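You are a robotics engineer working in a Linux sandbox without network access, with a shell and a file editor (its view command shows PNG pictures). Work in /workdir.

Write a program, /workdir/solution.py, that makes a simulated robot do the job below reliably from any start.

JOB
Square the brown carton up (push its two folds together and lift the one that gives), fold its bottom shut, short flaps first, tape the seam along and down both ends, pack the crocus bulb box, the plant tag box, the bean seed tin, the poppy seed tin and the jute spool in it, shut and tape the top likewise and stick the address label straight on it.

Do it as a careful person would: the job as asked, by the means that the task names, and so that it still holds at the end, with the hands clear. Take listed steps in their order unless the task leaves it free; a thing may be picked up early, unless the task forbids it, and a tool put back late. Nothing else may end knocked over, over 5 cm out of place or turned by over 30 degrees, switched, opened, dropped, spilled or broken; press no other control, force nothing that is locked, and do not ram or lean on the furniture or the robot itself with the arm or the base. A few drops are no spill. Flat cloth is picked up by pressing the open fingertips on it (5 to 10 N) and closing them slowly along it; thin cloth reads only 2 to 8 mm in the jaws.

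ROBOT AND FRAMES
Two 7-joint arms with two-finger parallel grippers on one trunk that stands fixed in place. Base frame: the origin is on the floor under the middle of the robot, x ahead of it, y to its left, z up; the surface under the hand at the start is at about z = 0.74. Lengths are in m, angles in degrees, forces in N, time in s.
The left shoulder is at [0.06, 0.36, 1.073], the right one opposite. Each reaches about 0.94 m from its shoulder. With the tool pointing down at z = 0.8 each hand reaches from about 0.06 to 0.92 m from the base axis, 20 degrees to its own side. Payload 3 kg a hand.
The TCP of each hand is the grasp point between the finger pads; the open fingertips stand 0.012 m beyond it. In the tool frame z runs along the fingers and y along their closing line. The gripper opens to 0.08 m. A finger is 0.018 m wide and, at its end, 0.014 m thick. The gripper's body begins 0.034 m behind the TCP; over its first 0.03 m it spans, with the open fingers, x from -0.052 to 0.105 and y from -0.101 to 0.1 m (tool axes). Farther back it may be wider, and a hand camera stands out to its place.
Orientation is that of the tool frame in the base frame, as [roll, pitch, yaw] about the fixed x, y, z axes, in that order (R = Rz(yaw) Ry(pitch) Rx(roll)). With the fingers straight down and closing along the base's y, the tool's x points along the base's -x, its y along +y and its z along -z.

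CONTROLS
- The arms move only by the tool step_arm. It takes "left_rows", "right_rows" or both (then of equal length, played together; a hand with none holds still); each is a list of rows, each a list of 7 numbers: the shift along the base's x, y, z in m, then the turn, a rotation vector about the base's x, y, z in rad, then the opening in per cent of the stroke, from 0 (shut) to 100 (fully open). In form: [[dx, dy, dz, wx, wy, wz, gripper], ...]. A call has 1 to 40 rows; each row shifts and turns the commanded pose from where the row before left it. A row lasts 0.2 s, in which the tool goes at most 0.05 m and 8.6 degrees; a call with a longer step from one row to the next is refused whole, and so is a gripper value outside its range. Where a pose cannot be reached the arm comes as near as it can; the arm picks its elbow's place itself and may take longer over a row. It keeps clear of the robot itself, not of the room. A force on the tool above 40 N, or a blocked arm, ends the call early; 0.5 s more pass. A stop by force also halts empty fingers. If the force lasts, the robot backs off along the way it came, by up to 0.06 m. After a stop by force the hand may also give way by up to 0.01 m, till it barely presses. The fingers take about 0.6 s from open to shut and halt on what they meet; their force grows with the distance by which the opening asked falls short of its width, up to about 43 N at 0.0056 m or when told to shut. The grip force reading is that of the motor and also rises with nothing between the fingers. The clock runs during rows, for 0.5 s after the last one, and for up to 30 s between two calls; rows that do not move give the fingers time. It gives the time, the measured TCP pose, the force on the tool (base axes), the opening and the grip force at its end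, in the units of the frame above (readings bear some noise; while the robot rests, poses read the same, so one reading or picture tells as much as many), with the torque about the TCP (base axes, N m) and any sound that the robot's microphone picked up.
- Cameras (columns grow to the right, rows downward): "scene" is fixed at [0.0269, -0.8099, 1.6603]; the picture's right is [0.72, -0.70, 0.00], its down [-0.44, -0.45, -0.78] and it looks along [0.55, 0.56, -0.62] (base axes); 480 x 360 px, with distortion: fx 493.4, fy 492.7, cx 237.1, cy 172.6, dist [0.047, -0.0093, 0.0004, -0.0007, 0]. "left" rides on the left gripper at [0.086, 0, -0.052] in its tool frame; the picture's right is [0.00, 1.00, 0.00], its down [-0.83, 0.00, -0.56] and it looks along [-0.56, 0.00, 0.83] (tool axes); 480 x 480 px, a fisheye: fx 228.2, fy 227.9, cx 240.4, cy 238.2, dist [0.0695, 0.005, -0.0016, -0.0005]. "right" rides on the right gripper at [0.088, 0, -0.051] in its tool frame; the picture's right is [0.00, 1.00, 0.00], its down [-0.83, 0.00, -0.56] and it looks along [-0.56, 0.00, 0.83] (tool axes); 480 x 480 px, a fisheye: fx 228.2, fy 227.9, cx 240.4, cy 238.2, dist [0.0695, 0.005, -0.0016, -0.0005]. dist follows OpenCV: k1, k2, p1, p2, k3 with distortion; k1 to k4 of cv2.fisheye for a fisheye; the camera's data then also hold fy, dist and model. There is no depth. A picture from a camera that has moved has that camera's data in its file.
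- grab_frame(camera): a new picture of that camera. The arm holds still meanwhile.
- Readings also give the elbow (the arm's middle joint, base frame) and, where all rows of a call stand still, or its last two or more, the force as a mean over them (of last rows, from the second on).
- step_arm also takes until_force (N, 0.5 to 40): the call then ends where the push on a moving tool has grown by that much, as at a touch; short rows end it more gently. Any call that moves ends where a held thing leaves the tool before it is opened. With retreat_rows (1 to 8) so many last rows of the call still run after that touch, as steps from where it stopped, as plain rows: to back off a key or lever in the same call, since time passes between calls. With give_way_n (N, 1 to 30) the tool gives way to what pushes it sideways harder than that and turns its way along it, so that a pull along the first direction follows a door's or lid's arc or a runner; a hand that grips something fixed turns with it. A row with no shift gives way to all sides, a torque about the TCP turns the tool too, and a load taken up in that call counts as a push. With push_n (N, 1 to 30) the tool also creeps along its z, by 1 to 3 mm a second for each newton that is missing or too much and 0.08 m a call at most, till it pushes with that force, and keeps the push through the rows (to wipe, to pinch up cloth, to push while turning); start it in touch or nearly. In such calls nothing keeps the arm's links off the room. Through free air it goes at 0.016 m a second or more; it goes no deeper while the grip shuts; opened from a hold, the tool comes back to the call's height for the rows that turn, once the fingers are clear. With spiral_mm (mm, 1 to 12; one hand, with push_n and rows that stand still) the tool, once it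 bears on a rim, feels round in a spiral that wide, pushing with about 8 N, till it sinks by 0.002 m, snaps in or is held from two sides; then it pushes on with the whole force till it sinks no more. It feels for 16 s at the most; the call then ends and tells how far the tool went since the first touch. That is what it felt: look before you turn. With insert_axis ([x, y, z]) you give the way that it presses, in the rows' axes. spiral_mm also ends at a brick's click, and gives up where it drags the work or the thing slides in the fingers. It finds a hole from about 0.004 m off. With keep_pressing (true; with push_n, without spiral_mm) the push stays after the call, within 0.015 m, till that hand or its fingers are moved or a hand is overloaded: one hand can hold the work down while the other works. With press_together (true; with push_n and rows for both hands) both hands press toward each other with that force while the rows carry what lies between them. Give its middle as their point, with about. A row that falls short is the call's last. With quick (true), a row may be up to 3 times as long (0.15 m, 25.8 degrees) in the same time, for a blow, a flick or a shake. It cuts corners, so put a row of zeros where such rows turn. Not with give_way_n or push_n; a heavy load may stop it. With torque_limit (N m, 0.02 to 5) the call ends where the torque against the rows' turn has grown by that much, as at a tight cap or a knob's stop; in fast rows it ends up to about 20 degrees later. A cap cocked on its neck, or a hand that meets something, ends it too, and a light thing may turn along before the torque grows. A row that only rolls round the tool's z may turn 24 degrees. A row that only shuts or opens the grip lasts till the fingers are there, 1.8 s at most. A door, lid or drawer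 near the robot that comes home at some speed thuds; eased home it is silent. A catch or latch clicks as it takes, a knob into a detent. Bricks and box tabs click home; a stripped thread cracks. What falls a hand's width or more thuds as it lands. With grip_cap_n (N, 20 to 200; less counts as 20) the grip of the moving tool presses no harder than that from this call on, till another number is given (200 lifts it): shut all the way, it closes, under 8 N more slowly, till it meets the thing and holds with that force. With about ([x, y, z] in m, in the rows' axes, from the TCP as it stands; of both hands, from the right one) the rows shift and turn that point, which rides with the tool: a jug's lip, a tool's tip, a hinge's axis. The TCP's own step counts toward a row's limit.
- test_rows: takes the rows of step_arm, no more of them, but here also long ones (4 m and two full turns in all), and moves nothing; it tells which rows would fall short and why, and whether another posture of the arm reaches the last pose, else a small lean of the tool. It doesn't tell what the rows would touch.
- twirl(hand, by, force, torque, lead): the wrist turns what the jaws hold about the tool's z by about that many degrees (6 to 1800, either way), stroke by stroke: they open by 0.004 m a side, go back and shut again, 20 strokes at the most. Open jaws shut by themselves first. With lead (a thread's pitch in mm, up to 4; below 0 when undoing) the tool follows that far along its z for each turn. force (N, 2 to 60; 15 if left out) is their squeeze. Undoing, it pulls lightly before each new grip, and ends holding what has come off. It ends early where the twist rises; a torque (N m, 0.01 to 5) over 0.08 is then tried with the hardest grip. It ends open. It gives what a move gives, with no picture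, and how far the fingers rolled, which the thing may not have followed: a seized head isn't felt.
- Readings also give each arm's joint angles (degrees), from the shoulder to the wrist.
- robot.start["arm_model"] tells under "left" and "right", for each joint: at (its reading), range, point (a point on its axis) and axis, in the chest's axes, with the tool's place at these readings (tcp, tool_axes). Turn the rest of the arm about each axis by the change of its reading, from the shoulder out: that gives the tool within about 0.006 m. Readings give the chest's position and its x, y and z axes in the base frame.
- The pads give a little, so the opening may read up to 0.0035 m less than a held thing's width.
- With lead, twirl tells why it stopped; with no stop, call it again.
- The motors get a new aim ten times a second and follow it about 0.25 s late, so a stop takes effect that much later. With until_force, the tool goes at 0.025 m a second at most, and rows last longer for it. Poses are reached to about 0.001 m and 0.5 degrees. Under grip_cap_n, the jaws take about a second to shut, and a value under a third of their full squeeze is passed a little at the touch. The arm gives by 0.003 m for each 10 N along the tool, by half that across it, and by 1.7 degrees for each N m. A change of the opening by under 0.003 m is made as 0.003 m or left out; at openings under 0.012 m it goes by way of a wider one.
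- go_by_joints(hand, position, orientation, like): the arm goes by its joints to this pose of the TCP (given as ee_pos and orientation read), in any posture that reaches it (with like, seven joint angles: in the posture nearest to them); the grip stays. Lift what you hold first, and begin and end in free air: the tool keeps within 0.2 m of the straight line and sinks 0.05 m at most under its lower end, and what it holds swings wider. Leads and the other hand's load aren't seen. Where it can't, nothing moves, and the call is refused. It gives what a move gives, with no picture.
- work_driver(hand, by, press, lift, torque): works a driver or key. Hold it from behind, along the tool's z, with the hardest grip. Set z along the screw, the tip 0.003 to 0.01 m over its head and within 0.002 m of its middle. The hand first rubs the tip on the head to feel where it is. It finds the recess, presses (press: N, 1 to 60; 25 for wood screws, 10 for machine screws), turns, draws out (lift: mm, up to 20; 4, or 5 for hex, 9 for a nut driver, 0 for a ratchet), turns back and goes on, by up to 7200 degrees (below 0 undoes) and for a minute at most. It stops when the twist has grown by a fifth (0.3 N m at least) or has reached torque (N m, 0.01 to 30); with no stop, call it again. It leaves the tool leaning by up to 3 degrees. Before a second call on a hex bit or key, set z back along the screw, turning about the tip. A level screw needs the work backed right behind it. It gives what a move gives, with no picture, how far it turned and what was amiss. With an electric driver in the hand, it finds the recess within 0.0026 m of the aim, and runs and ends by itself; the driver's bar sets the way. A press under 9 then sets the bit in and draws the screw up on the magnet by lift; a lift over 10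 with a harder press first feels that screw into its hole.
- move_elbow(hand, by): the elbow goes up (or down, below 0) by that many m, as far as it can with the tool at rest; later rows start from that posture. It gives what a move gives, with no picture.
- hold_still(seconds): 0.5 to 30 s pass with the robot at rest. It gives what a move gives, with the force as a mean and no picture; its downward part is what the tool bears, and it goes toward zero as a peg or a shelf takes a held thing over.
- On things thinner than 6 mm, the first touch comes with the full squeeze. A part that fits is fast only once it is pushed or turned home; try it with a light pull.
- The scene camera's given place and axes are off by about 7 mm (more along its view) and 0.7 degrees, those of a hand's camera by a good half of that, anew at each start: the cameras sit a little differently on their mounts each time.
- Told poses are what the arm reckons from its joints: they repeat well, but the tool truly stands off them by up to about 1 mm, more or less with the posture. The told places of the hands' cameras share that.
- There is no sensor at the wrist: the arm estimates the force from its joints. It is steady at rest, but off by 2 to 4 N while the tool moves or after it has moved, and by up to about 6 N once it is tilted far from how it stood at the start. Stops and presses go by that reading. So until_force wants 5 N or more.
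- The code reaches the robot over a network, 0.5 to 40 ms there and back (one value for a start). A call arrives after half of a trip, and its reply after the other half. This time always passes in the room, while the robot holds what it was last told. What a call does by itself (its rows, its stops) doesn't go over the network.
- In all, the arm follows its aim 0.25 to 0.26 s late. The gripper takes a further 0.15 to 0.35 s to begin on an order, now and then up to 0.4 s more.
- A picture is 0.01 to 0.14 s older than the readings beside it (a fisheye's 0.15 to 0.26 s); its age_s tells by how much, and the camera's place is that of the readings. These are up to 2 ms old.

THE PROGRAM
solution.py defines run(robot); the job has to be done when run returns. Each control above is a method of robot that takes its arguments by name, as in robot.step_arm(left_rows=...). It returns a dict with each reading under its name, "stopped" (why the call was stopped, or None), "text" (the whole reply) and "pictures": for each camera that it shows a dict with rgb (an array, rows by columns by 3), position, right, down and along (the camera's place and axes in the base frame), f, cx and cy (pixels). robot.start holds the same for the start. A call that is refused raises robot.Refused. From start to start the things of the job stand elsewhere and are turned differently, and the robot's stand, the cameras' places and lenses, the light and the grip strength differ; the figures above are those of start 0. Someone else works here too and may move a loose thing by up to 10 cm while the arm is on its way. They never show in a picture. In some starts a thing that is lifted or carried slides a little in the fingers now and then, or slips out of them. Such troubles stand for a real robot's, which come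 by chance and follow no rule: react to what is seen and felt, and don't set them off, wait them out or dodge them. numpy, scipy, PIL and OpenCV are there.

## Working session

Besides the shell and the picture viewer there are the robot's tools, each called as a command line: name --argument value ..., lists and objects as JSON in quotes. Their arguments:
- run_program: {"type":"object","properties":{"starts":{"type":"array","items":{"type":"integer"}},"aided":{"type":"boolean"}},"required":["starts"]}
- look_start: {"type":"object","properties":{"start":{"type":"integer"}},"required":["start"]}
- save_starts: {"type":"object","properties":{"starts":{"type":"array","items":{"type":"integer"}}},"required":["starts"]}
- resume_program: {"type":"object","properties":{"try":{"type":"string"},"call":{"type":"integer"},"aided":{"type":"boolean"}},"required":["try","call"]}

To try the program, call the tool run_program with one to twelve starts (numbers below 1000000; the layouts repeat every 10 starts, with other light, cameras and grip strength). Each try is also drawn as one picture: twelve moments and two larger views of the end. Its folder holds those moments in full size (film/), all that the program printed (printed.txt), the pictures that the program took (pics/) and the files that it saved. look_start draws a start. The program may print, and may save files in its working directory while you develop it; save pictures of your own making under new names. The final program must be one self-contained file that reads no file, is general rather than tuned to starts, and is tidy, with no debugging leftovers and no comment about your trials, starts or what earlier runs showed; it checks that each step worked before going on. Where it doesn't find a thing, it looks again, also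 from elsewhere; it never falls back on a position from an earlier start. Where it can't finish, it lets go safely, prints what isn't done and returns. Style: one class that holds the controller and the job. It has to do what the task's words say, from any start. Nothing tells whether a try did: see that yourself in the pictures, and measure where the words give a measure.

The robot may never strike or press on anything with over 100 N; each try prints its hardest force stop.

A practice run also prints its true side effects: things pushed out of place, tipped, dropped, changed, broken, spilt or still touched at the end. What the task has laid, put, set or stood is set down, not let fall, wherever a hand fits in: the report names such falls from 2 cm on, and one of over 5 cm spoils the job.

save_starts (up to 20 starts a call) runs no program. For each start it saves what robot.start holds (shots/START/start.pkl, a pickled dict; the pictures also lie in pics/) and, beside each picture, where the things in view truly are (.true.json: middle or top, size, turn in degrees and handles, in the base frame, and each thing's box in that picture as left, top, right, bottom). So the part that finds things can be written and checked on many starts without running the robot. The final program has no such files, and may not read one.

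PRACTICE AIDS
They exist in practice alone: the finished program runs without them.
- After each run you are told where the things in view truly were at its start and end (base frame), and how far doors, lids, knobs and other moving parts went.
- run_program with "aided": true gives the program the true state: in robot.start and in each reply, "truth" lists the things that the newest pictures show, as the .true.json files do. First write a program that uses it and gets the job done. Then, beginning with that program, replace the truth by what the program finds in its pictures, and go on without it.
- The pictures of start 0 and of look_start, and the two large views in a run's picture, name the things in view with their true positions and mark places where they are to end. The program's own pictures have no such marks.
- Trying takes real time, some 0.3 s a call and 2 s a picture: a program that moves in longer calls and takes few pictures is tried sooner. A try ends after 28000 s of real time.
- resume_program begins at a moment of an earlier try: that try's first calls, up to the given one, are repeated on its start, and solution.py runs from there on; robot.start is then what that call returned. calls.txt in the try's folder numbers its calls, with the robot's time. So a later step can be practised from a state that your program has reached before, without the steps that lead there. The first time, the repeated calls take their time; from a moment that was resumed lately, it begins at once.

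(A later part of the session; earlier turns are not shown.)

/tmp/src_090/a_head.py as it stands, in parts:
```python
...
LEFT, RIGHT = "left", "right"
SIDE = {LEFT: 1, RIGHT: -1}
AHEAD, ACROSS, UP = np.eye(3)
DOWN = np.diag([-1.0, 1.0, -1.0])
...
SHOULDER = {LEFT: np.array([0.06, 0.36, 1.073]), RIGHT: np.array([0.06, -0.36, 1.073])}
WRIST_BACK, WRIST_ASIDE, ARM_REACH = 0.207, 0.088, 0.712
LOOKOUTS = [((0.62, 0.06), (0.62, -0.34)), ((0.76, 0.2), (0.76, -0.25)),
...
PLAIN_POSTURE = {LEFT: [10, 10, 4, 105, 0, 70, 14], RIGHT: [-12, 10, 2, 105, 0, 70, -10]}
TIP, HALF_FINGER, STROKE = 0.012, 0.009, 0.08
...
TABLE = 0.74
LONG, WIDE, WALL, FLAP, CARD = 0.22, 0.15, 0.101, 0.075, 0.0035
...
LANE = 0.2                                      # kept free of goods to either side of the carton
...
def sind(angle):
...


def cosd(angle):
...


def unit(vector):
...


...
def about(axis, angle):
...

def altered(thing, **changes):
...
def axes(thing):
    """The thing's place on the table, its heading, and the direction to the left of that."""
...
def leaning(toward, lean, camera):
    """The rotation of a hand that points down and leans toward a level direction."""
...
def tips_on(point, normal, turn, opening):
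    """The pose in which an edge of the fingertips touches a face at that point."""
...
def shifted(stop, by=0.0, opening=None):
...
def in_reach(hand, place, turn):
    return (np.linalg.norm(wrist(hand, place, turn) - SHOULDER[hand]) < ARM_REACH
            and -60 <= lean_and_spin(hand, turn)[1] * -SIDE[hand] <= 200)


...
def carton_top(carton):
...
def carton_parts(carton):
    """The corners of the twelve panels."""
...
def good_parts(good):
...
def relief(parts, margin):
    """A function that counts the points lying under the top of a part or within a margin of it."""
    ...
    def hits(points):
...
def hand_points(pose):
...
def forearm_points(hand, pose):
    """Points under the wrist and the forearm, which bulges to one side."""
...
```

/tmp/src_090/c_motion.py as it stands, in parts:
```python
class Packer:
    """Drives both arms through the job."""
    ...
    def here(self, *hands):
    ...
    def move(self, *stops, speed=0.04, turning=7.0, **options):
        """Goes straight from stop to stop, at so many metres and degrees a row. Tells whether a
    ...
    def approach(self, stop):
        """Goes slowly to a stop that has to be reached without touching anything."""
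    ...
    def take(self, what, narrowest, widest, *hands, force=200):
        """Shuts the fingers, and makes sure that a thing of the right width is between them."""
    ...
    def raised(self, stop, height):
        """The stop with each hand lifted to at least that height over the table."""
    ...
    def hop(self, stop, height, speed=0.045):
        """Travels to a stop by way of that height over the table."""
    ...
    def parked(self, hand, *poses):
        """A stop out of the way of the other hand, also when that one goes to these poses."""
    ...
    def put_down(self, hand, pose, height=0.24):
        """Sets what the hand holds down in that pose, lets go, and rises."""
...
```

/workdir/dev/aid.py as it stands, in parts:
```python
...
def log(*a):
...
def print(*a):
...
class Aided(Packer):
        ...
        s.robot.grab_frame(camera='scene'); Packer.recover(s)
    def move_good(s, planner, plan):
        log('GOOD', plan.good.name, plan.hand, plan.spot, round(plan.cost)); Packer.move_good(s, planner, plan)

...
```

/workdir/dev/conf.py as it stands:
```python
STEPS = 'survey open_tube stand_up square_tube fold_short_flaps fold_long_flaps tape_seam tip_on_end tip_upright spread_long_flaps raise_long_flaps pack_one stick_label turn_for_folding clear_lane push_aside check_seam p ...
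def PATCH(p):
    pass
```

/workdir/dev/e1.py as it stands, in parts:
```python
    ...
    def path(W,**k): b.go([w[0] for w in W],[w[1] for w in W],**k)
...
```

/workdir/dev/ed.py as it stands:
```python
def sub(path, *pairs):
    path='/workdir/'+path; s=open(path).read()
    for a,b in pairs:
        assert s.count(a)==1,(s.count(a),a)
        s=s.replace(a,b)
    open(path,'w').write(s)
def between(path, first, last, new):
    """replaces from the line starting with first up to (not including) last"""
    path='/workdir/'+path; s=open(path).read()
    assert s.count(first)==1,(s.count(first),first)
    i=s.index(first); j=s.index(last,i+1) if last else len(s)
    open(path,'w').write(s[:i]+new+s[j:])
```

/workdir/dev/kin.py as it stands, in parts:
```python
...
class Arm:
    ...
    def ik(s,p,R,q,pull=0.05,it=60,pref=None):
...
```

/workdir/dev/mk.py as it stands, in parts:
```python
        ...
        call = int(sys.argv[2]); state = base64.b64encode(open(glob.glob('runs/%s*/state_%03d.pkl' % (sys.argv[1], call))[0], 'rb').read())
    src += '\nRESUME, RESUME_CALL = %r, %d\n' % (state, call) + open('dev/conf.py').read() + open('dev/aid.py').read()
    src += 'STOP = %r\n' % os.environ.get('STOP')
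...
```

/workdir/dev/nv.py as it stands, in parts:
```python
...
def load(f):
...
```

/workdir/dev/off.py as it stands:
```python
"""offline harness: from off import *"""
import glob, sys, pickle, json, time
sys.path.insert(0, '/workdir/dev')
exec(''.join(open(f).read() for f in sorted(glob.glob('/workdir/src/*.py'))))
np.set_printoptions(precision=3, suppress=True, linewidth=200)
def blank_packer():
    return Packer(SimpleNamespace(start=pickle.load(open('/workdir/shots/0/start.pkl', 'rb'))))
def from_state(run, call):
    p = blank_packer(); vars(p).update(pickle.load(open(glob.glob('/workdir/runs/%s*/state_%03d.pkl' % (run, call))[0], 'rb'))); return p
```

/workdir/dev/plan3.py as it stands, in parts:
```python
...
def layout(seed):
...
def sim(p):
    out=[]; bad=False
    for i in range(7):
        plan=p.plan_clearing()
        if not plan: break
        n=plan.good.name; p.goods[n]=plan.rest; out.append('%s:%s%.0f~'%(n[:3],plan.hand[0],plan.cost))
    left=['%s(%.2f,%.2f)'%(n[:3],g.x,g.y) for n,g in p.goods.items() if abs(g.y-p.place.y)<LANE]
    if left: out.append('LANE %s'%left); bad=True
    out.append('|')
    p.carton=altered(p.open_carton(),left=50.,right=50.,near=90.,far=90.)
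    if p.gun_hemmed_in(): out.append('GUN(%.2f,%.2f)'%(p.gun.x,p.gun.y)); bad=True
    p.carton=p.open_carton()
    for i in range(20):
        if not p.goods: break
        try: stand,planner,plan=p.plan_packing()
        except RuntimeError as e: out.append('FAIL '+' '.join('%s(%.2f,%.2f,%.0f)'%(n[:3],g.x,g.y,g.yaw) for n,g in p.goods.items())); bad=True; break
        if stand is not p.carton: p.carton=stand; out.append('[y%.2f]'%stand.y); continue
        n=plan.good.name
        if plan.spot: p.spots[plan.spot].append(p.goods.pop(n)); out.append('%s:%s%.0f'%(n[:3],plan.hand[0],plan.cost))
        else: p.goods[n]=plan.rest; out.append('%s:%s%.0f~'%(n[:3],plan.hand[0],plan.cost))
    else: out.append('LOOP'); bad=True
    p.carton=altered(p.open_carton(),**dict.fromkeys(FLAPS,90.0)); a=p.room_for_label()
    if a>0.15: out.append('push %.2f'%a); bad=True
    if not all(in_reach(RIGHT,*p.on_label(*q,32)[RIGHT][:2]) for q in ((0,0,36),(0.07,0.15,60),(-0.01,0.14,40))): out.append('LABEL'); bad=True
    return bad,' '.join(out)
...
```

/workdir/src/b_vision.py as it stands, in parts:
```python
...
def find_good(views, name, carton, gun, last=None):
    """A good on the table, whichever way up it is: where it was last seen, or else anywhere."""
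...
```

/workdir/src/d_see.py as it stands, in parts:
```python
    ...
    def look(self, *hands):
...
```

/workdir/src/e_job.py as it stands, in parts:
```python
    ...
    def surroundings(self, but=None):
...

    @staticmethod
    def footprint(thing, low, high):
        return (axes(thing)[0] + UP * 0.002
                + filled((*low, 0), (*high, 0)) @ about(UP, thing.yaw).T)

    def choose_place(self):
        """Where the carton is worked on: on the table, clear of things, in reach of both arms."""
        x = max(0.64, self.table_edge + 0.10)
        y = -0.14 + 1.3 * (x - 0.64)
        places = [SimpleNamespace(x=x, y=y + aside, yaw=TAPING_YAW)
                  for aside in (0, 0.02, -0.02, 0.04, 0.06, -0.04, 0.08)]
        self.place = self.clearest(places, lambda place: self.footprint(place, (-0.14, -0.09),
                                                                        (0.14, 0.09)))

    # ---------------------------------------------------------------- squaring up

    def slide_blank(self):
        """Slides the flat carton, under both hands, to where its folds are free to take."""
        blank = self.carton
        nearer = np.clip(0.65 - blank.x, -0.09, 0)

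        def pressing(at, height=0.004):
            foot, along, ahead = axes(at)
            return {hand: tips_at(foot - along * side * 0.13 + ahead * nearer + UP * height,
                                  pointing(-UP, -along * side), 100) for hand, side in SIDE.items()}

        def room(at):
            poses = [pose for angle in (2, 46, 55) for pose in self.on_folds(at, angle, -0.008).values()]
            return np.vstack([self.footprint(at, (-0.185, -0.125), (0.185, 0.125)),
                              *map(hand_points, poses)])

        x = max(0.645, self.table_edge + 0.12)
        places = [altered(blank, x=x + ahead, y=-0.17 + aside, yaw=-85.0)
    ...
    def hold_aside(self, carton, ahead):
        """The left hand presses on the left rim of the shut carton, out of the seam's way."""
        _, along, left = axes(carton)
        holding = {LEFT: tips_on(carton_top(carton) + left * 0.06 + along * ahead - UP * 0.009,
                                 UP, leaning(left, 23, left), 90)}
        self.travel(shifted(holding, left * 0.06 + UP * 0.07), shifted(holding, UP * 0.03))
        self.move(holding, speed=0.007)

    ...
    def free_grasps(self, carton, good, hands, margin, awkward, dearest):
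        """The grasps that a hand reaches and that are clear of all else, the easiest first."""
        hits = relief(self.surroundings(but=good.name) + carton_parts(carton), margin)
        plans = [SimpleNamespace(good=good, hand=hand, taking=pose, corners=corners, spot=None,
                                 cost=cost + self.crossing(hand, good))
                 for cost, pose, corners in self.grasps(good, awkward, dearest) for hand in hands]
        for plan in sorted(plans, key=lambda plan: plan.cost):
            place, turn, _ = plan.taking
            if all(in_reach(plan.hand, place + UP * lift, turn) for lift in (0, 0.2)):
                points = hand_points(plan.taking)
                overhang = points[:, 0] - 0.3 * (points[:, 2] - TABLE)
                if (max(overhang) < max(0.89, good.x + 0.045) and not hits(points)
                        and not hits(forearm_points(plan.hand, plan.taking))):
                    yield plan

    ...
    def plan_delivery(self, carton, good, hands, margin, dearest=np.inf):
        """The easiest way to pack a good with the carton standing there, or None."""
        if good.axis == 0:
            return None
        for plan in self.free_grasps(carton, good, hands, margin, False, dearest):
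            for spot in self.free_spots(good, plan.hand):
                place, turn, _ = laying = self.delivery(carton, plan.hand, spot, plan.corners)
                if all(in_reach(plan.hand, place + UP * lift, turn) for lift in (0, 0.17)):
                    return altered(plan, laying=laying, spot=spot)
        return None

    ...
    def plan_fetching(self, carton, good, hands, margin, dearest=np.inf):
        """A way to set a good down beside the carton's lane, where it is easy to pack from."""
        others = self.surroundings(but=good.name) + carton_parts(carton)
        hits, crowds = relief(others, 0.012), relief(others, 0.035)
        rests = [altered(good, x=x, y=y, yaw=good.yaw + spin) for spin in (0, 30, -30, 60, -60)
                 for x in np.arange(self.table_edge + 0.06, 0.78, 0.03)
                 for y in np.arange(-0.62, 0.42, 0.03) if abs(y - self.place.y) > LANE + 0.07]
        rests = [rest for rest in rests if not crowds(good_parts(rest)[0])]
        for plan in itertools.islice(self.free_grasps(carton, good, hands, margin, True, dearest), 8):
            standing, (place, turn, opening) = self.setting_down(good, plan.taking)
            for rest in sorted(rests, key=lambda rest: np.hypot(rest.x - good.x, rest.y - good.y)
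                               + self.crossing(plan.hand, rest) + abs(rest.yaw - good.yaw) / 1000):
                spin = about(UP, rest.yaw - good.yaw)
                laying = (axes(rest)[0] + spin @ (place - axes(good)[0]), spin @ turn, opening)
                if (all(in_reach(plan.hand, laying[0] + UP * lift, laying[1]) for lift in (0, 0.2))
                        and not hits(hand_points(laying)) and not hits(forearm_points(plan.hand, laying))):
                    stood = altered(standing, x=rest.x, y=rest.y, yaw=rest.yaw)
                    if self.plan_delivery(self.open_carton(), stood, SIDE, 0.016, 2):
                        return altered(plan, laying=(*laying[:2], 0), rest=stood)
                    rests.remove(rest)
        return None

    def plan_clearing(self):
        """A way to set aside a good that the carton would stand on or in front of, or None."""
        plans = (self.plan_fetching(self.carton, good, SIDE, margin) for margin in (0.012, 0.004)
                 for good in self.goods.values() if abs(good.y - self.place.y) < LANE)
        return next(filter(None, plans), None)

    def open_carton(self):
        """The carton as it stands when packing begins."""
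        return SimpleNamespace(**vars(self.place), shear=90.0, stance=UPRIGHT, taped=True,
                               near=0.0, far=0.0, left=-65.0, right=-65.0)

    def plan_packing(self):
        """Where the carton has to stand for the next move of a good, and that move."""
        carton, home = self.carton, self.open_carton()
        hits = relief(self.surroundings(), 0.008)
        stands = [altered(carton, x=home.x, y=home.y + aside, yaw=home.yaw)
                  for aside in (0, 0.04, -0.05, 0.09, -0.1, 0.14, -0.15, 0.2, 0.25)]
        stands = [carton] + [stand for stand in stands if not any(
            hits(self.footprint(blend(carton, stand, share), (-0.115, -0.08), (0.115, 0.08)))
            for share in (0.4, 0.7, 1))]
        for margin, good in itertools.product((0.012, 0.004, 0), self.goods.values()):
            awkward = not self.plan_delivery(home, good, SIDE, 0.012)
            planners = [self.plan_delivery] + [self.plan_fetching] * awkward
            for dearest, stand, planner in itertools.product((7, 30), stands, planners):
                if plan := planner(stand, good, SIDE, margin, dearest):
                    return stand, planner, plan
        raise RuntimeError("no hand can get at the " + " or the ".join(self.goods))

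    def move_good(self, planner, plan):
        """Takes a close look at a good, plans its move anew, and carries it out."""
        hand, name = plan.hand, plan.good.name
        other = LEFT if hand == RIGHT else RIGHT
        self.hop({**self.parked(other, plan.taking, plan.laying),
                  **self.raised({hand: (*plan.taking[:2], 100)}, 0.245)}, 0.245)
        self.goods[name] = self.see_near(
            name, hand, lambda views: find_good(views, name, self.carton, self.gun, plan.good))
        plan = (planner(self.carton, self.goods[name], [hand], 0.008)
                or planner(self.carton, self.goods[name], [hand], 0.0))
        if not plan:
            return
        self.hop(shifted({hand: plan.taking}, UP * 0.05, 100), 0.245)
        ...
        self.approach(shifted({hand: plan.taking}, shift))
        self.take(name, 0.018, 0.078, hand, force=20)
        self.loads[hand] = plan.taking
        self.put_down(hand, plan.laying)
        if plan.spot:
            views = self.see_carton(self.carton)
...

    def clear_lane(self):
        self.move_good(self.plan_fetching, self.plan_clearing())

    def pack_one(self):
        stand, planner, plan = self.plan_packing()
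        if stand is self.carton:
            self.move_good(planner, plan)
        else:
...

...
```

View /workdir/v/m.png

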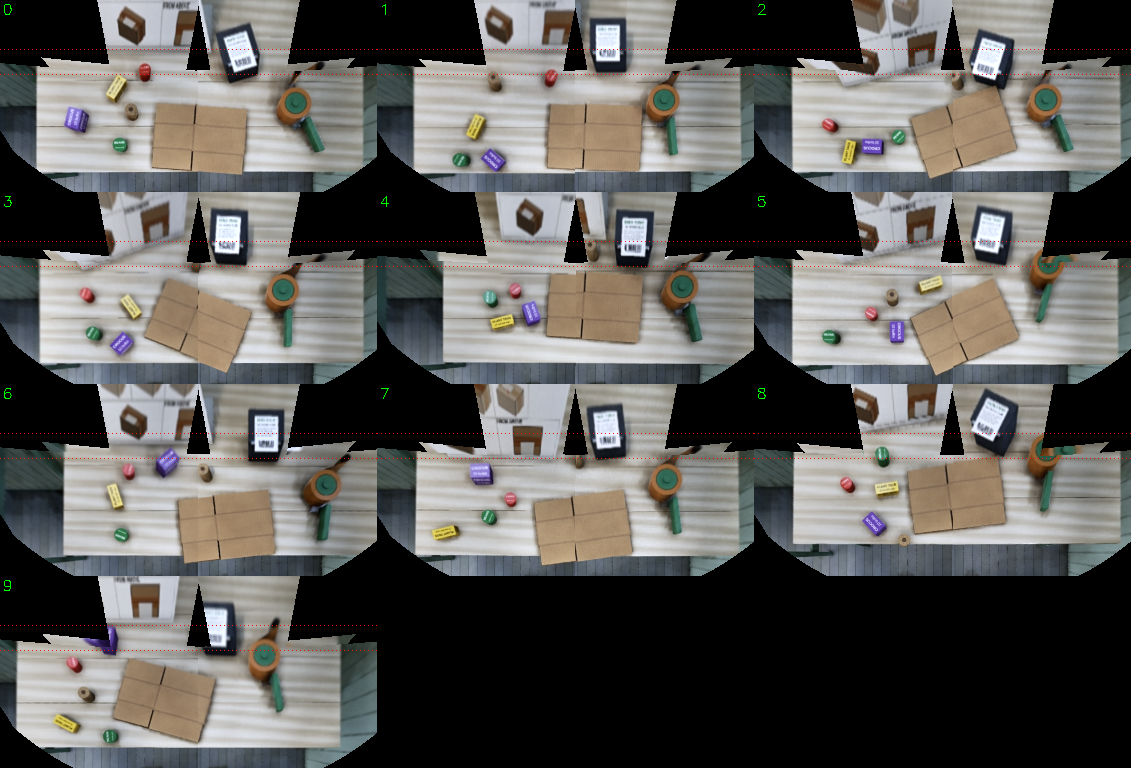

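```bash
cd /workdir && python3 - <<'EOF'
import sys; sys.path.insert(0,'/workdir/dev')
from ed import *
between('src/e_job.py','''    @staticmethod
    def grasps(good, awkward, dearest):''','''    @staticmethod
    def crossing(hand, good):''','''    @staticmethod
    def grasps(good, awkward, dearest):
        """Ways to take a good from above, each with its cost, its pose, and the good's corners in
        the frame of the hand that has it. Awkward ones only serve to fetch it nearer: the hand leans
        far, closes askew, or takes the good short of its middle."""
        leans = [(tilt, False) for tilt in (0, 12, -12) + (24, -24, 36, -36, 48, -48) * awkward]
        leans += [(tilt, True) for tilt in (36, -36, 48, -48) * awkward]
        rolls = (0,) + (10, -10, 20, -20) * awkward
        height = good.size[2] - 0.003
        if good.axis == 2:
            ways = [(spin, 0, good.size[1], 0.0055) for spin in range(0, 360, 12)]
        elif good.axis == 0:
            ways = [(good.yaw + half, 0, good.size[1], 0.0) for half in (0, 180)]
            leans, rolls, height = [(-22, False), (-14, False)], (0,), good.size[2] / 2 + 0.003
        else:
            ways = [(good.yaw + quarter * 90, askew, good.size[1 - quarter % 2],
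                     good.size[quarter % 2] / 2 - 0.018 - abs(askew) * 0.0003)
                    for quarter in range(4) for askew in (0, 14, -14) + (28, -28, 42, -42) * awkward]
        corners = good_parts(good)[0]
        for (spin, askew, width, spare), (tilt, short), roll in itertools.product(ways, leans, rolls):
            needed = (width + 2 * HALF_FINGER * abs(sind(askew))) / cosd(askew) + abs(roll) * 0.0004
            cost = (abs(tilt) / 8 + abs(askew) / 5 + abs(roll) / 4 + 2 * short + 3 * (width > 0.06)
                    + 0.3 * (1 - cosd(spin)))
            if needed < STROKE - 0.008 and cost < dearest:
                square, turn = (about(UP, spin + off) @ DOWN @ about(ACROSS, tilt) @ about(AHEAD, roll)
                                for off in (0, askew))
                place = (axes(good)[0] + UP * (height - abs(tilt) * 0.00006) - 0.006 * turn[:, 2] * (1, 1, 0)
                         + about(UP, spin) @ AHEAD * np.sign(tilt) * spare * short)
                opening = min(100, (needed + 0.024) / STROKE * 100)
                yield cost, (place, turn, opening), (corners - place) @ square

''')
sub('src/e_job.py',('''        """The grasps that a hand reaches and that are clear of all else, the easiest first."""
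''','''        """The grasps that a hand reaches and that are clear of all else, the easiest first. The hand
        stays in front of the back of the table, where a leaflet stands leaning backward."""
        back = max(0.89, good.x + np.interp(margin, (0, 0.004), (0.08, 0.045)))
'''),('''                overhang = points[:, 0] - 0.3 * (points[:, 2] - TABLE)
                if (max(overhang) < max(0.89, good.x + 0.045) and not hits(points)
''','''                if (max(points[:, 0] - 0.3 * (points[:, 2] - TABLE)) < back and not hits(points)
'''),('np.arange(-0.62, 0.42, 0.03)','np.arange(-0.59, 0.32, 0.03)'),
('''        _, along, left = axes(carton)
        point = carton_top(carton) - left * (WIDE / 2 + CARD) - UP * 0.03''','''        left = axes(carton)[2]
        point = carton_top(carton) - left * (WIDE / 2 + CARD) - UP * 0.03'''))
sub('src/a_head.py',('0.207, 0.088, 0.712','0.207, 0.088, 0.715'))
EOF
cd dev; python3 -c "
from off import *
t=about(UP,0)@DOWN@about(ACROSS,48); print('tilt +48 points',t[:,2])"
export OMP_NUM_THREADS=1 OPENBLAS_NUM_THREADS=1; timeout 560 python3 plan3.py 0 100 > /tmp/pa & timeout 560 python3 plan3.py 100 200 > /tmp/pb; wait; cat /tmp/pa /tmp/pb | cut -c1-200
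```

```text
tilt +48 points [-0.743  0.    -0.669]
11 pl(0.66,-0.11) cro:r8~ bea:r0~ LANE ['pop(0.62,-0.28)'] | cro:r0 pla:l0 bea:r0 [y-0.07] pop:r2 jut:l0 2s
15 pl(0.64,-0.14) jut:l2~ | cro:l0 bea:l3~ bea:l0 pop:l0 jut:l0 FAIL pla(0.93,0.27,105) 14s
31 pl(0.64,-0.14) LANE ['pla(0.89,0.06)'] | cro:l9~ cro:l0 bea:l0 pop:l0 jut:l0 FAIL pla(0.89,0.06,114) 12s
43 pl(0.64,-0.14) cro:r6~ | cro:r0 bea:l0 pop:l3~ pop:l0 jut:l0 FAIL pla(0.92,0.28,96) 14s
53 pl(0.66,-0.11) pla:r0~ LANE ['jut(0.91,-0.17)'] | cro:l0 pla:r0 bea:l0 pop:l3~ pop:l0 [y0.14] jut:r7~ jut:r0 3s
57 pl(0.64,-0.14) | cro:l0 bea:l2 pop:l0 jut:l2 FAIL pla(0.91,0.11,61) 12s
79 pl(0.64,-0.14) | cro:l0 pla:l3~ pla:l0 bea:l0 pop:l0 jut:l0 push 0.16 0s
84 pl(0.64,-0.12) jut:r0~ LANE ['pop(0.91,-0.09)'] | cro:l5 pla:l0 bea:l0 jut:r0 FAIL pop(0.91,-0.09,117) 19s
96 pl(0.64,-0.14) LANE ['pla(0.87,-0.12)'] | cro:l0 bea:l0 pop:l0 jut:l2 [y0.06] pla:r12~ pla:r0 15s
118 pl(0.64,-0.14) | cro:l0 pla:l0 bea:l3~ bea:l0 pop:l5~ pop:l0 jut:l0 push 0.16 0s
133 pl(0.64,-0.14) | cro:l6~ cro:l0 pla:l0 bea:l0 pop:l0 jut:l0 push 0.16 0s
186 pl(0.64,-0.14) | cro:l2 pla:l0 bea:l0 pop:l0 jut:l0 push 0.16 0s
```

```bash
cd /workdir/dev && python3 -c "
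import pickle
s=pickle.load(open('/workdir/shots/0/start.pkl','rb'))
for h in ('left','right'):
    m=s['arm_model'][h]; J=m['joints'] if isinstance(m,dict) and 'joints' in m else m
    print(h,[(round(j['at']),[round(x) for x in j['range']]) for j in J])
"; grep -h -E 'approach|take:' ../runs/090*/log.txt | grep -v '|' | awk '{print $4,$5,$NF}' | awk -F'[][,]' '$2>850' | sort | uniq | head -20; sed -n 1,40p kin.py
```

```text
l [860,174,777] j[13,71,1,52,-5,46,16]
l [861,174,777] j[13,71,1,52,-5,46,16]
l [888,132,765] j[3,77,18,55,-45,17,-151]
l [889,76,762] j[9,85,14,42,-63,10,-129]
l [889,77,762] j[9,85,14,42,-63,10,-129]
l [893,140,766] j[4,77,17,54,-41,17,-154]
l [926,216,775] j[9,79,1,47,-6,18,5]
l [926,217,775] j[9,79,1,47,-6,18,5]
l [927,216,776] j[10,80,0,46,-2,19,3]
r [859,-168,775] j[27,71,-19,56,-3,41,61]
r [859,-168,776] j[27,71,-19,56,-4,40,61]
r [865,-6,774] j[30,82,-12,41,-53,25,-78]
r [866,-6,776] j[30,82,-12,41,-52,25,-79]
r [874,-36,762] j[21,83,-4,46,-41,5,-131]
r [890,-128,775] j[18,79,0,43,-40,38,-110]
r [890,-154,775] j[27,77,-22,51,-12,29,60]
r [931,-212,774] j[11,83,-6,41,-50,15,-104]
r [931,-213,774] j[11,83,-6,41,-50,15,-104]
import numpy as np, pickle
from scipy.spatial.transform import Rotation as Rot
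S=pickle.load(open('/workdir/shots/0/start.pkl','rb'))
def rod(a,t):
    K=np.array([[0,-a[2],a[1]],[a[2],0,-a[0]],[-a[1],a[0],0]]); return np.eye(3)+np.sin(t)*K+(1-np.cos(t))*K@K
class Arm:
    def __init__(s,h,S=S):
        m=S['arm_model'][h]; c=np.array(S['chest position'])
        s.at=np.radians(m['at']); s.rng=np.radians(m['range']); s.pt=np.array(m['point'])+c
        s.ax=np.array(m['axis']); s.ax/=np.linalg.norm(s.ax,axis=1)[:,None]
        s.tcp=np.array(m['tcp'])+c; s.R=Rot.from_matrix(np.array(m['tool_axes']).T).as_matrix()
    def fk(s,q):
        R=np.eye(3); t=np.zeros(3); P=[];Ax=[]
        for i in range(7):
            P.append(R@s.pt[i]+t); Ax.append(R@s.ax[i])
            Q=rod(s.ax[i],q[i]-s.at[i]); t=t+R@(s.pt[i]-Q@s.pt[i]); R=R@Q
        return R@s.tcp+t,R@s.R,np.array(P),np.array(Ax)
    def ik(s,p,R,q,pull=0.05,it=60,pref=None):
        q=np.array(q,float); mid=s.rng.mean(1) if pref is None else pref; half=(s.rng[:,1]-s.rng[:,0])/2
        for k in range(it):
            t,Q,P,Ax=s.fk(q); e=np.r_[p-t,0.3*Rot.from_matrix(R@Q.T).as_rotvec()]
            J=np.vstack([np.cross(Ax,t-P).T,0.3*Ax.T])
            Ji=J.T@np.linalg.inv(J@J.T+1e-4*np.eye(6))
            g=-((q-s.rng.mean(1))/half)**5/half
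            dq=Ji@e+(pull if k<it*0.7 else 0)*(np.eye(7)-np.linalg.pinv(J)@J)@g
            dq*=min(1,0.2/(np.abs(dq).max()+1e-12)); q=np.clip(q+dq,s.rng[:,0],s.rng[:,1])
            if pull==0 and np.linalg.norm(e)<1e-5: break
        return q,np.linalg.norm(e)
    def sols(s,p,R,n=30,seed=0):
        rg=np.random.default_rng(seed); out=[]
        for _ in range(n):
            q,e=s.ik(p,R,s.at+rg.normal(size=7)*[.5,.3,.5,.3,1.5,.7,1.5],pull=1.0,it=100)
            if e<1e-3:
                m=np.degrees(np.minimum(q-s.rng[:,0],s.rng[:,1]-q).min())
                if not any(np.abs(np.degrees(q)-o[1]).max()<35 for o in out): out.append((round(m),np.round(np.degrees(q)).astype(int),np.round(s.fk(q)[2][3],2)))
        return sorted(out,key=lambda x:-x[0])
if __name__=='__main__':
    a=Arm('right')
    print(a.fk(np.radians([21, 7, -2, 123, 72, 56, -119]))[:2])
    print(a.fk(np.radians([-6, 40, -2, 113, 2, 27, -105]))[:2])Traceback (most recent call last):
  File "<string>", line 6, in <module>
    print(h,[(round(j['at']),[round(x) for x in j['range']]) for j in J])
                    ~^^^^^^
TypeError: string indices must be integers, not 'str'
```

```bash
cd /workdir/dev && cat > t_spin.py <<'EOF'
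from off import *
from kin import Arm
for h in SIDE:
    a=Arm(h); print(h,np.round(np.degrees(a.rng)).astype(int).tolist())
for h,xy in ((LEFT,(0.88,0.06)),(LEFT,(0.9,0.3)),(RIGHT,(0.88,-0.06)),(RIGHT,(0.9,-0.3)),(LEFT,(0.7,0.0)),(LEFT,(0.7,0.36))):
    a=Arm(h); rad=np.degrees(np.arctan2(xy[1]-SHOULDER[h][1],xy[0]-0.06)); out=[]
    lean=48 if xy[0]>0.8 else 0
    for spin in (180,190,200,210,220,230):
        sp=-SIDE[h]*spin; q=np.radians(PLAIN_POSTURE[h]); 
        L=about(np.cross(-UP,about(UP,rad)@AHEAD),1)
        for s in np.linspace(0,1,30):
            R=Rotation.from_rotvec(np.cross(-UP,about(UP,rad)@AHEAD)*np.radians(lean*s)).as_matrix()@about(UP,sp*s)@DOWN
            p=(1-s)*np.array([0.64,0.22*SIDE[h],1.06])+s*np.array([*xy,0.985]); q,e=a.ik(p,R,q,pull=0.3,it=20)
        e1=e
        for s in np.linspace(0,1,10): q,e=a.ik(np.array([*xy,0.985-0.22*s]),R,q,pull=0.3,it=20)
        out.append('%d:e%.0f/%.0f j5,7=%d,%d'%(spin,e1*1000,e*1000,*np.degrees(q[[4,6]])))
    print(h,xy,'rad %.0f'%rad,' '.join(out))
EOF
python3 t_spin.py
```

```text
left [[-164, 164], [-99, 99], [-164, 164], [6, 174], [-164, 164], [-33, 179], [-209, 119]]
right [[-164, 164], [-99, 99], [-164, 164], [6, 174], [-164, 164], [-33, 179], [-209, 119]]
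left (0.88, 0.06) rad -20 180:e0/0 j5,7=-49,-126 190:e0/0 j5,7=-53,-135 200:e0/0 j5,7=-56,-143 210:e0/0 j5,7=-59,-152 220:e0/0 j5,7=-62,-161 230:e0/0 j5,7=-64,-171
left (0.9, 0.3) rad -4 180:e0/0 j5,7=-78,-113 190:e0/0 j5,7=-81,-123 200:e0/0 j5,7=-83,-132 210:e0/0 j5,7=-84,-142 220:e0/0 j5,7=-85,-152 230:e0/0 j5,7=-86,-162
right (0.88, -0.06) rad 20 180:e0/0 j5,7=-51,-125 190:e0/0 j5,7=-54,-134 200:e0/0 j5,7=-56,-143 210:e0/0 j5,7=-59,-152 220:e0/0 j5,7=-62,-161 230:e0/0 j5,7=-64,-171
right (0.9, -0.3) rad 4 180:e0/0 j5,7=-80,-113 190:e0/0 j5,7=-82,-123 200:e0/0 j5,7=-83,-132 210:e0/0 j5,7=-84,-142 220:e0/0 j5,7=-85,-152 230:e0/0 j5,7=-86,-162
left (0.7, 0.0) rad -29 180:e0/0 j5,7=-29,-136 190:e0/0 j5,7=-33,-144 200:e0/0 j5,7=-38,-152 210:e0/0 j5,7=-43,-160 220:e0/0 j5,7=-48,-169 230:e0/0 j5,7=-52,-177
left (0.7, 0.36) rad 0 180:e0/0 j5,7=-45,-152 190:e0/0 j5,7=-53,-159 200:e0/0 j5,7=-59,-166 210:e0/0 j5,7=-63,-175 220:e0/0 j5,7=-66,-184 230:e0/0 j5,7=-68,-193
```

```bash
cd /workdir && sed -i 's/\* -SIDE\[hand\] <= 200)/* -SIDE[hand] <= 220)/' src/a_head.py && grep -n '<= 220' src/a_head.py; cd dev; export OMP_NUM_THREADS=1 OPENBLAS_NUM_THREADS=1; sed -i 's/if a>0.15:/if a>0.17:/' plan3.py; timeout 570 python3 plan3.py 0 200 > /tmp/pa & timeout 570 python3 plan3.py 200 400 > /tmp/pb; wait; cat /tmp/pa /tmp/pb | cut -c1-200
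```

```text
156:            and -60 <= lean_and_spin(hand, turn)[1] * -SIDE[hand] <= 220)
11 pl(0.66,-0.11) cro:r8~ bea:r0~ LANE ['pop(0.62,-0.28)'] | cro:r0 pla:l0 bea:r0 [y-0.07] pop:r2 jut:l0 2s
31 pl(0.64,-0.14) LANE ['pla(0.89,0.06)'] | cro:l9~ cro:l0 pla:l12~ pla:l0 bea:l0 pop:l0 jut:l0 2s
43 pl(0.64,-0.14) cro:r6~ | cro:r0 bea:l0 pop:l3~ pop:l0 jut:l0 FAIL pla(0.92,0.28,96) 15s
53 pl(0.66,-0.11) pla:r0~ LANE ['jut(0.91,-0.17)'] | cro:l0 pla:r0 bea:l0 pop:l3~ pop:l0 [y0.14] jut:r7~ jut:r0 3s
57 pl(0.64,-0.14) | cro:l0 bea:l2 pop:l0 jut:l2 FAIL pla(0.91,0.11,61) 12s
84 pl(0.64,-0.12) jut:r0~ LANE ['pop(0.91,-0.09)'] | cro:l5 pla:l0 bea:l0 jut:r0 FAIL pop(0.91,-0.09,117) 22s
96 pl(0.64,-0.14) LANE ['pla(0.87,-0.12)'] | cro:l0 bea:l0 pop:l0 jut:l2 [y0.06] pla:r12~ pla:r0 19s
220 pl(0.64,-0.14) | cro:l0 bea:l2 pop:l3~ pop:l0 jut:l0 FAIL pla(0.90,0.09,94) 14s
247 pl(0.64,-0.14) | cro:l0 bea:l2 pop:l0 jut:l0 FAIL pla(0.88,0.08,73) 11s
273 pl(0.64,-0.14) | cro:l0 bea:l0 pop:l2 jut:l0 FAIL pla(0.93,0.21,73) 12s
282 pl(0.64,-0.14) LANE ['pla(0.87,-0.06)'] | cro:l0 bea:l0 pop:l3~ pop:l0 jut:l0 FAIL pla(0.87,-0.06,84) 14s
293 pl(0.64,-0.14) LANE ['pla(0.88,-0.02)'] | cro:l0 bea:l2 pop:l2 jut:l0 FAIL pla(0.88,-0.02,108) 12s
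321 pl(0.64,-0.14) | cro:l4 bea:l2 pop:l0 jut:l0 FAIL pla(0.91,0.09,85) 12s
340 pl(0.64,-0.14) | cro:l0 bea:l0 pop:l0 jut:l0 FAIL pla(0.90,0.07,71) 10s
```

```bash
cd /workdir && python3 - <<'EOF'
import sys; sys.path.insert(0,'/workdir/dev')
from ed import *
sub('src/e_job.py',('''    def plan_clearing(self):
''','''    def plan_dragging(self, carton, good, hands, margin):
        """A way to draw a good that no hand can close on nearer, with the fingertips on its top."""
        hits = relief(self.surroundings(but=good.name) + carton_parts(carton), margin)
        foot = axes(good)[0]
        for hand, lean in itertools.product(hands, (24, 36, 45)):
            back = unit((SHOULDER[hand] - foot) * (1, 1, 0))
            taking, laying = (tips_on(foot + back * by + UP * (good.size[2] + height), UP,
                                      leaning(back, lean, -back), 0)
                              for by, height in ((-0.009, 0.004), (0.05, -0.002)))
            x, y, _ = foot + back * 0.059
            rest = altered(good, x=x, y=y)
            swept = [good_parts(rest)[0], *map(hand_points, (taking, laying)), forearm_points(hand, laying)]
            if good.axis != 0 and in_reach(hand, *taking[:2]) and not hits(np.vstack(swept)):
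                return SimpleNamespace(good=good, hand=hand, taking=taking, laying=laying, spot=None, rest=rest)
        return None

    def plan_clearing(self):
'''),('''                    return stand, planner, plan
''','''                    return stand, planner, plan
        for good, stand in itertools.product(self.goods.values(), stands):
            if plan := self.plan_dragging(stand, good, SIDE, 0.008):
                return stand, self.plan_dragging, plan
'''),('''        self.take(name, 0.018, 0.078, hand, force=20)
        self.loads[hand] = plan.taking
        self.put_down(hand, plan.laying)
''','''        if planner == self.plan_dragging:
            self.move(shifted(self.here(hand), -UP * 0.006), speed=0.002)
            self.move(shifted({hand: plan.laying}, shift), speed=0.005)
            self.move(self.raised(self.here(hand), 0.24), speed=0.025)
        else:
            self.take(name, 0.018, 0.078, hand, force=20)
            self.loads[hand] = plan.taking
            self.put_down(hand, plan.laying)
'''))
sub('dev/plan3.py',("p.goods[n]=plan.rest; out.append('%s:%s%.0f~'%(n[:3],plan.hand[0],plan.cost))\n    else:","p.goods[n]=plan.rest; out.append('%s:%s%.0f~'%(n[:3],plan.hand[0],getattr(plan,'cost',99)))\n    else:"))
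EOF
cd dev; cat > /tmp/t.py <<'EOF'
import sys; sys.path.insert(0,'/workdir/dev')
from plan3 import *
for k in map(int,sys.argv[1:]):
    p=layout(k); t=time.time(); print(k,sim(p)[1],'%.0fs'%(time.time()-t),flush=True)
EOF
python3 /tmp/t.py 43 57 84 220 247 > /tmp/pa & python3 /tmp/t.py 273 282 293 321 340; wait; cat /tmp/pa; cat exp.py | head -30; cd ..; grep -m3 -E '^STEP' runs/090_start45/log.txt;  grep -E '^STEP (pack|spread)' runs/090_start45/log.txt | head -4
```

```text
273 | cro:l0 bea:l0 pop:l2 jut:l0 pla:l99~ pla:l10~ pla:l0 13s
282 LANE ['pla(0.87,-0.06)'] | cro:l0 bea:l0 pop:l3~ pop:l0 jut:l0 FAIL pla(0.87,-0.06,84) 14s
293 LANE ['pla(0.88,-0.02)'] | cro:l0 bea:l2 pop:l2 jut:l0 FAIL pla(0.88,-0.02,108) 13s
321 | cro:l4 bea:l2 pop:l0 jut:l0 pla:l99~ [y-0.19] pla:l15~ [y-0.14] pla:l0 14s
340 | cro:l0 bea:l0 pop:l0 jut:l0 pla:l99~ [y-0.19] pla:l12~ [y-0.14] pla:l0 12s
43 cro:r6~ | cro:r0 bea:l0 pop:l3~ pop:l0 jut:l0 pla:l99~ pla:l3~ pla:l0 21s
57 | cro:l0 bea:l2 pop:l0 jut:l2 pla:l99~ pla:l9~ pla:l0 13s
84 jut:r0~ LANE ['pop(0.91,-0.09)'] | cro:l5 pla:l0 bea:l0 jut:r0 FAIL pop(0.91,-0.09,117) 22s
220 | cro:l0 bea:l2 pop:l3~ pop:l0 jut:l0 pla:l99~ pla:l3~ pla:l0 21s
247 | cro:l0 bea:l2 pop:l0 jut:l0 pla:l99~ pla:l8~ pla:l0 13s

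def run_gun(self, droop):
    """Rolls the tape up the far end, along the seam and down the near end, and cuts it."""
    _, along, left = axes(self.carton)
    leg = 0.048

    def roller(ahead, height, slope):
        return self.on_roller(ahead, height, slope, droop)

    def press(ahead, height, slope, farther=0.0, higher=0.0):
        """Steps the roller on till it bears firmly, or begins to pry the fingers apart."""
        widest = self.width(RIGHT) + 0.00055
        for _ in range(14):
            self.move(roller(ahead, height, slope), speed=0.004)
            push = (free - self.force(RIGHT)) @ unit(along * farther + UP * higher)
            if push > 7 or self.width(RIGHT) > widest:
                return ahead if farther else height
            ahead, height = ahead + farther, height + higher
        raise RuntimeError("the tape gun's roller doesn't bear on the carton")

    self.move(roller(END + 0.03, -leg, 92), speed=0.02)
    free = self.force(RIGHT)
    wall = press(END + 0.006, -leg, 92, farther=-0.003)
    self.move(roller(wall, -0.002, 92), speed=0.005)
    self.move(*(roller(END - 0.004 + 0.007 * cosd(angle), 0.009 * sind(angle), 92 - angle / 4)
                for angle in (30, 60, 90)), speed=0.004)
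    top = press(END - 0.006, 0.009, 70, higher=-0.0012)
    self.move(roller(0.04, top, 70), speed=0.008)
    self.move(shifted(self.here(LEFT), UP * 0.04), speed=0.008)
    self.move(shifted(self.here(LEFT), left * 0.15 + UP * 0.02))
STEP survey call 0
STEP clear_lane call 9
STEP open_tube call 21
STEP spread_long_flaps call 193
STEP pack_one call 200
STEP pack_one call 216
STEP pack_one call 232
```

```bash
cd /workdir && python3 - <<'EOF'
import sys; sys.path.insert(0,'/workdir/dev')
from ed import *
between('src/e_job.py','    def plan_dragging(self','    def open_carton(self):','''    def plan_dragging(self, carton, good, hands, margin):
        """A way to draw a good that is too far off to be taken nearer, by the fingertips on its top."""
        foot = axes(good)[0]
        backs = {hand: (shoulder - foot) * (1, 1, 0) for hand, shoulder in SHOULDER.items()}
        if good.axis == 0 or min(map(np.linalg.norm, backs.values())) < 0.84:
            return None
        hits = relief(self.surroundings(but=good.name) + carton_parts(carton), margin)
        for way, hand, lean in itertools.product((0.06, 0.035), hands, (36, 45)):
            back = unit(backs[hand])
            taking, laying = (tips_on(foot + back * (by - 0.009) + UP * (good.size[2] + height), UP,
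                                      leaning(back, lean, -back), 0)
                              for by, height in ((0, 0.004), (way, -0.002)))
            rest = altered(good, x=good.x + back[0] * way, y=good.y + back[1] * way)
            swept = np.vstack([good_parts(rest)[0], hand_points(taking), hand_points(laying),
                               forearm_points(hand, laying)])
            if in_reach(hand, *taking[:2]) and not hits(swept):
                return SimpleNamespace(planner=self.plan_dragging, good=good, hand=hand,
                                       taking=taking, laying=laying, spot=None, rest=rest)
        return None

    def plan_clearing(self):
        """A way to set aside a good that the carton would stand on or in front of, or None."""
        ways = ((self.plan_fetching, 0.012), (self.plan_fetching, 0.004), (self.plan_dragging, 0.008))
        plans = (planner(self.carton, good, SIDE, margin) for planner, margin in ways
                 for good in self.goods.values() if abs(good.y - self.place.y) < LANE)
        return next(filter(None, plans), None)

''')
sub('src/e_job.py',('return altered(plan, laying=laying, spot=spot)','return altered(plan, planner=self.plan_delivery, laying=laying, spot=spot)'),
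('return altered(plan, laying=(*laying[:2], 0), rest=stood)','return altered(plan, planner=self.plan_fetching, laying=(*laying[:2], 0), rest=stood)'),
('return stand, planner, plan','return stand, plan'),('return stand, self.plan_dragging, plan','return stand, plan'),
('def move_good(self, planner, plan):','def move_good(self, plan):'),
('''        plan = (planner(self.carton, self.goods[name], [hand], 0.008)
                or planner(self.carton, self.goods[name], [hand], 0.0))
''','''        plan = (plan.planner(self.carton, self.goods[name], [hand], 0.008)
                or plan.planner(self.carton, self.goods[name], [hand], 0.0))
'''),('if planner == self.plan_dragging:','if plan.planner == self.plan_dragging:'),
('self.move_good(self.plan_fetching, self.plan_clearing())','self.move_good(self.plan_clearing())'),
('stand, planner, plan = self.plan_packing()','stand, plan = self.plan_packing()'),('self.move_good(planner, plan)','self.move_good(plan)'))
sub('dev/aid.py',('''    def move_good(s, planner, plan):
        log('GOOD', plan.good.name, plan.hand, plan.spot, round(plan.cost)); Packer.move_good(s, planner, plan)''','''    def move_good(s, plan):
        log('GOOD', plan.good.name, plan.hand, plan.spot, round(getattr(plan, 'cost', 99))); Packer.move_good(s, plan)'''))
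for f in ('dev/plan2.py','dev/plan3.py'): sub(f,('stand,planner,plan=','stand,plan='))
sub('dev/plan3.py',("out.append('%s:%s%.0f~'%(n[:3],plan.hand[0],plan.cost))","out.append('%s:%s%.0f~'%(n[:3],plan.hand[0],getattr(plan,'cost',99)))"))
EOF
cd dev; python3 /tmp/t.py 84 293 96 31 11 > /tmp/pa & python3 /tmp/t.py 282 53 321; wait; cat /tmp/pa
```

```text
282 pla:r99~ pla:r10~ | cro:l0 pla:l0 bea:l0 pop:l3~ pop:l0 jut:l0 1s
53 pla:r0~ LANE ['jut(0.91,-0.17)'] | cro:l0 pla:r0 bea:l0 pop:l3~ pop:l0 [y0.14] jut:r7~ jut:r0 3s
321 | cro:l4 bea:l2 pop:l0 jut:l0 pla:l99~ [y-0.19] pla:l15~ [y-0.14] pla:l0 15s
84 jut:r0~ LANE ['pop(0.91,-0.09)'] | cro:l5 pla:l0 bea:l0 jut:r0 FAIL pop(0.91,-0.09,117) 24s
293 pla:r99~ LANE ['pla(0.85,-0.04)'] | cro:l0 [y-0.24] pla:l15~ [y-0.14] pla:l0 bea:l2 pop:l2 jut:l0 3s
96 pla:r99~ LANE ['pla(0.84,-0.13)'] | cro:l0 bea:l0 pop:l0 jut:l2 [y0.00] pla:r6~ pla:r0 21s
31 pla:l99~ | cro:l10~ cro:l0 pla:l9~ pla:l0 bea:l0 pop:l0 jut:l0 2s
11 cro:r8~ bea:r0~ LANE ['pop(0.62,-0.28)'] | cro:r0 pla:l0 bea:r0 [y-0.07] pop:r2 jut:l0 2s
```

```bash
cd /workdir && cat > dev/exp.py <<'EOF'

_survey = Aided.survey
def survey(s):
    _survey(s)
    far = lambda g: min(np.hypot(g.x - 0.06, g.y - y) for y in (0.36, -0.36))
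    g = s.goods['plant tag box']
    if g.x > 0.8 and g.y < 0:
        foot = axes(g)[0]; back = unit((SHOULDER[RIGHT] - foot) * (1, 1, 0))
        at = lambda by, h: {RIGHT: tips_on(foot + back * by + UP * (g.size[2] + h), UP, leaning(back, 45, -back), 0)}
        s.hop({**s.parked(LEFT), **at(0, 0.03)}, 0.25); s.approach(at(0, 0.004)); s.move(at(0, -0.002), speed=0.002)
        s.move(at(-0.052, -0.002), speed=0.005); s.move(s.raised(at(-0.052, 0), 0.24), speed=0.025)
        s.goods[g.name] = find_good(s.look(RIGHT), g.name, s.carton, s.gun)
    else:
        for g in sorted(s.goods.values(), key=far)[::-1]:
            plan = s.plan_dragging(s.carton, g, SIDE, 0.008)
            if plan:
                s.move_good(plan); s.goods[g.name] = find_good(s.look(plan.hand), g.name, s.carton, s.gun); log('EXPECT', short(plan.rest))
        raise SystemExit
survey.__name__ = 'survey'
Aided.survey = survey
EOF
EXP=1 STOP=open_tube python3 dev/mk.py
```

```text
(no output)
```

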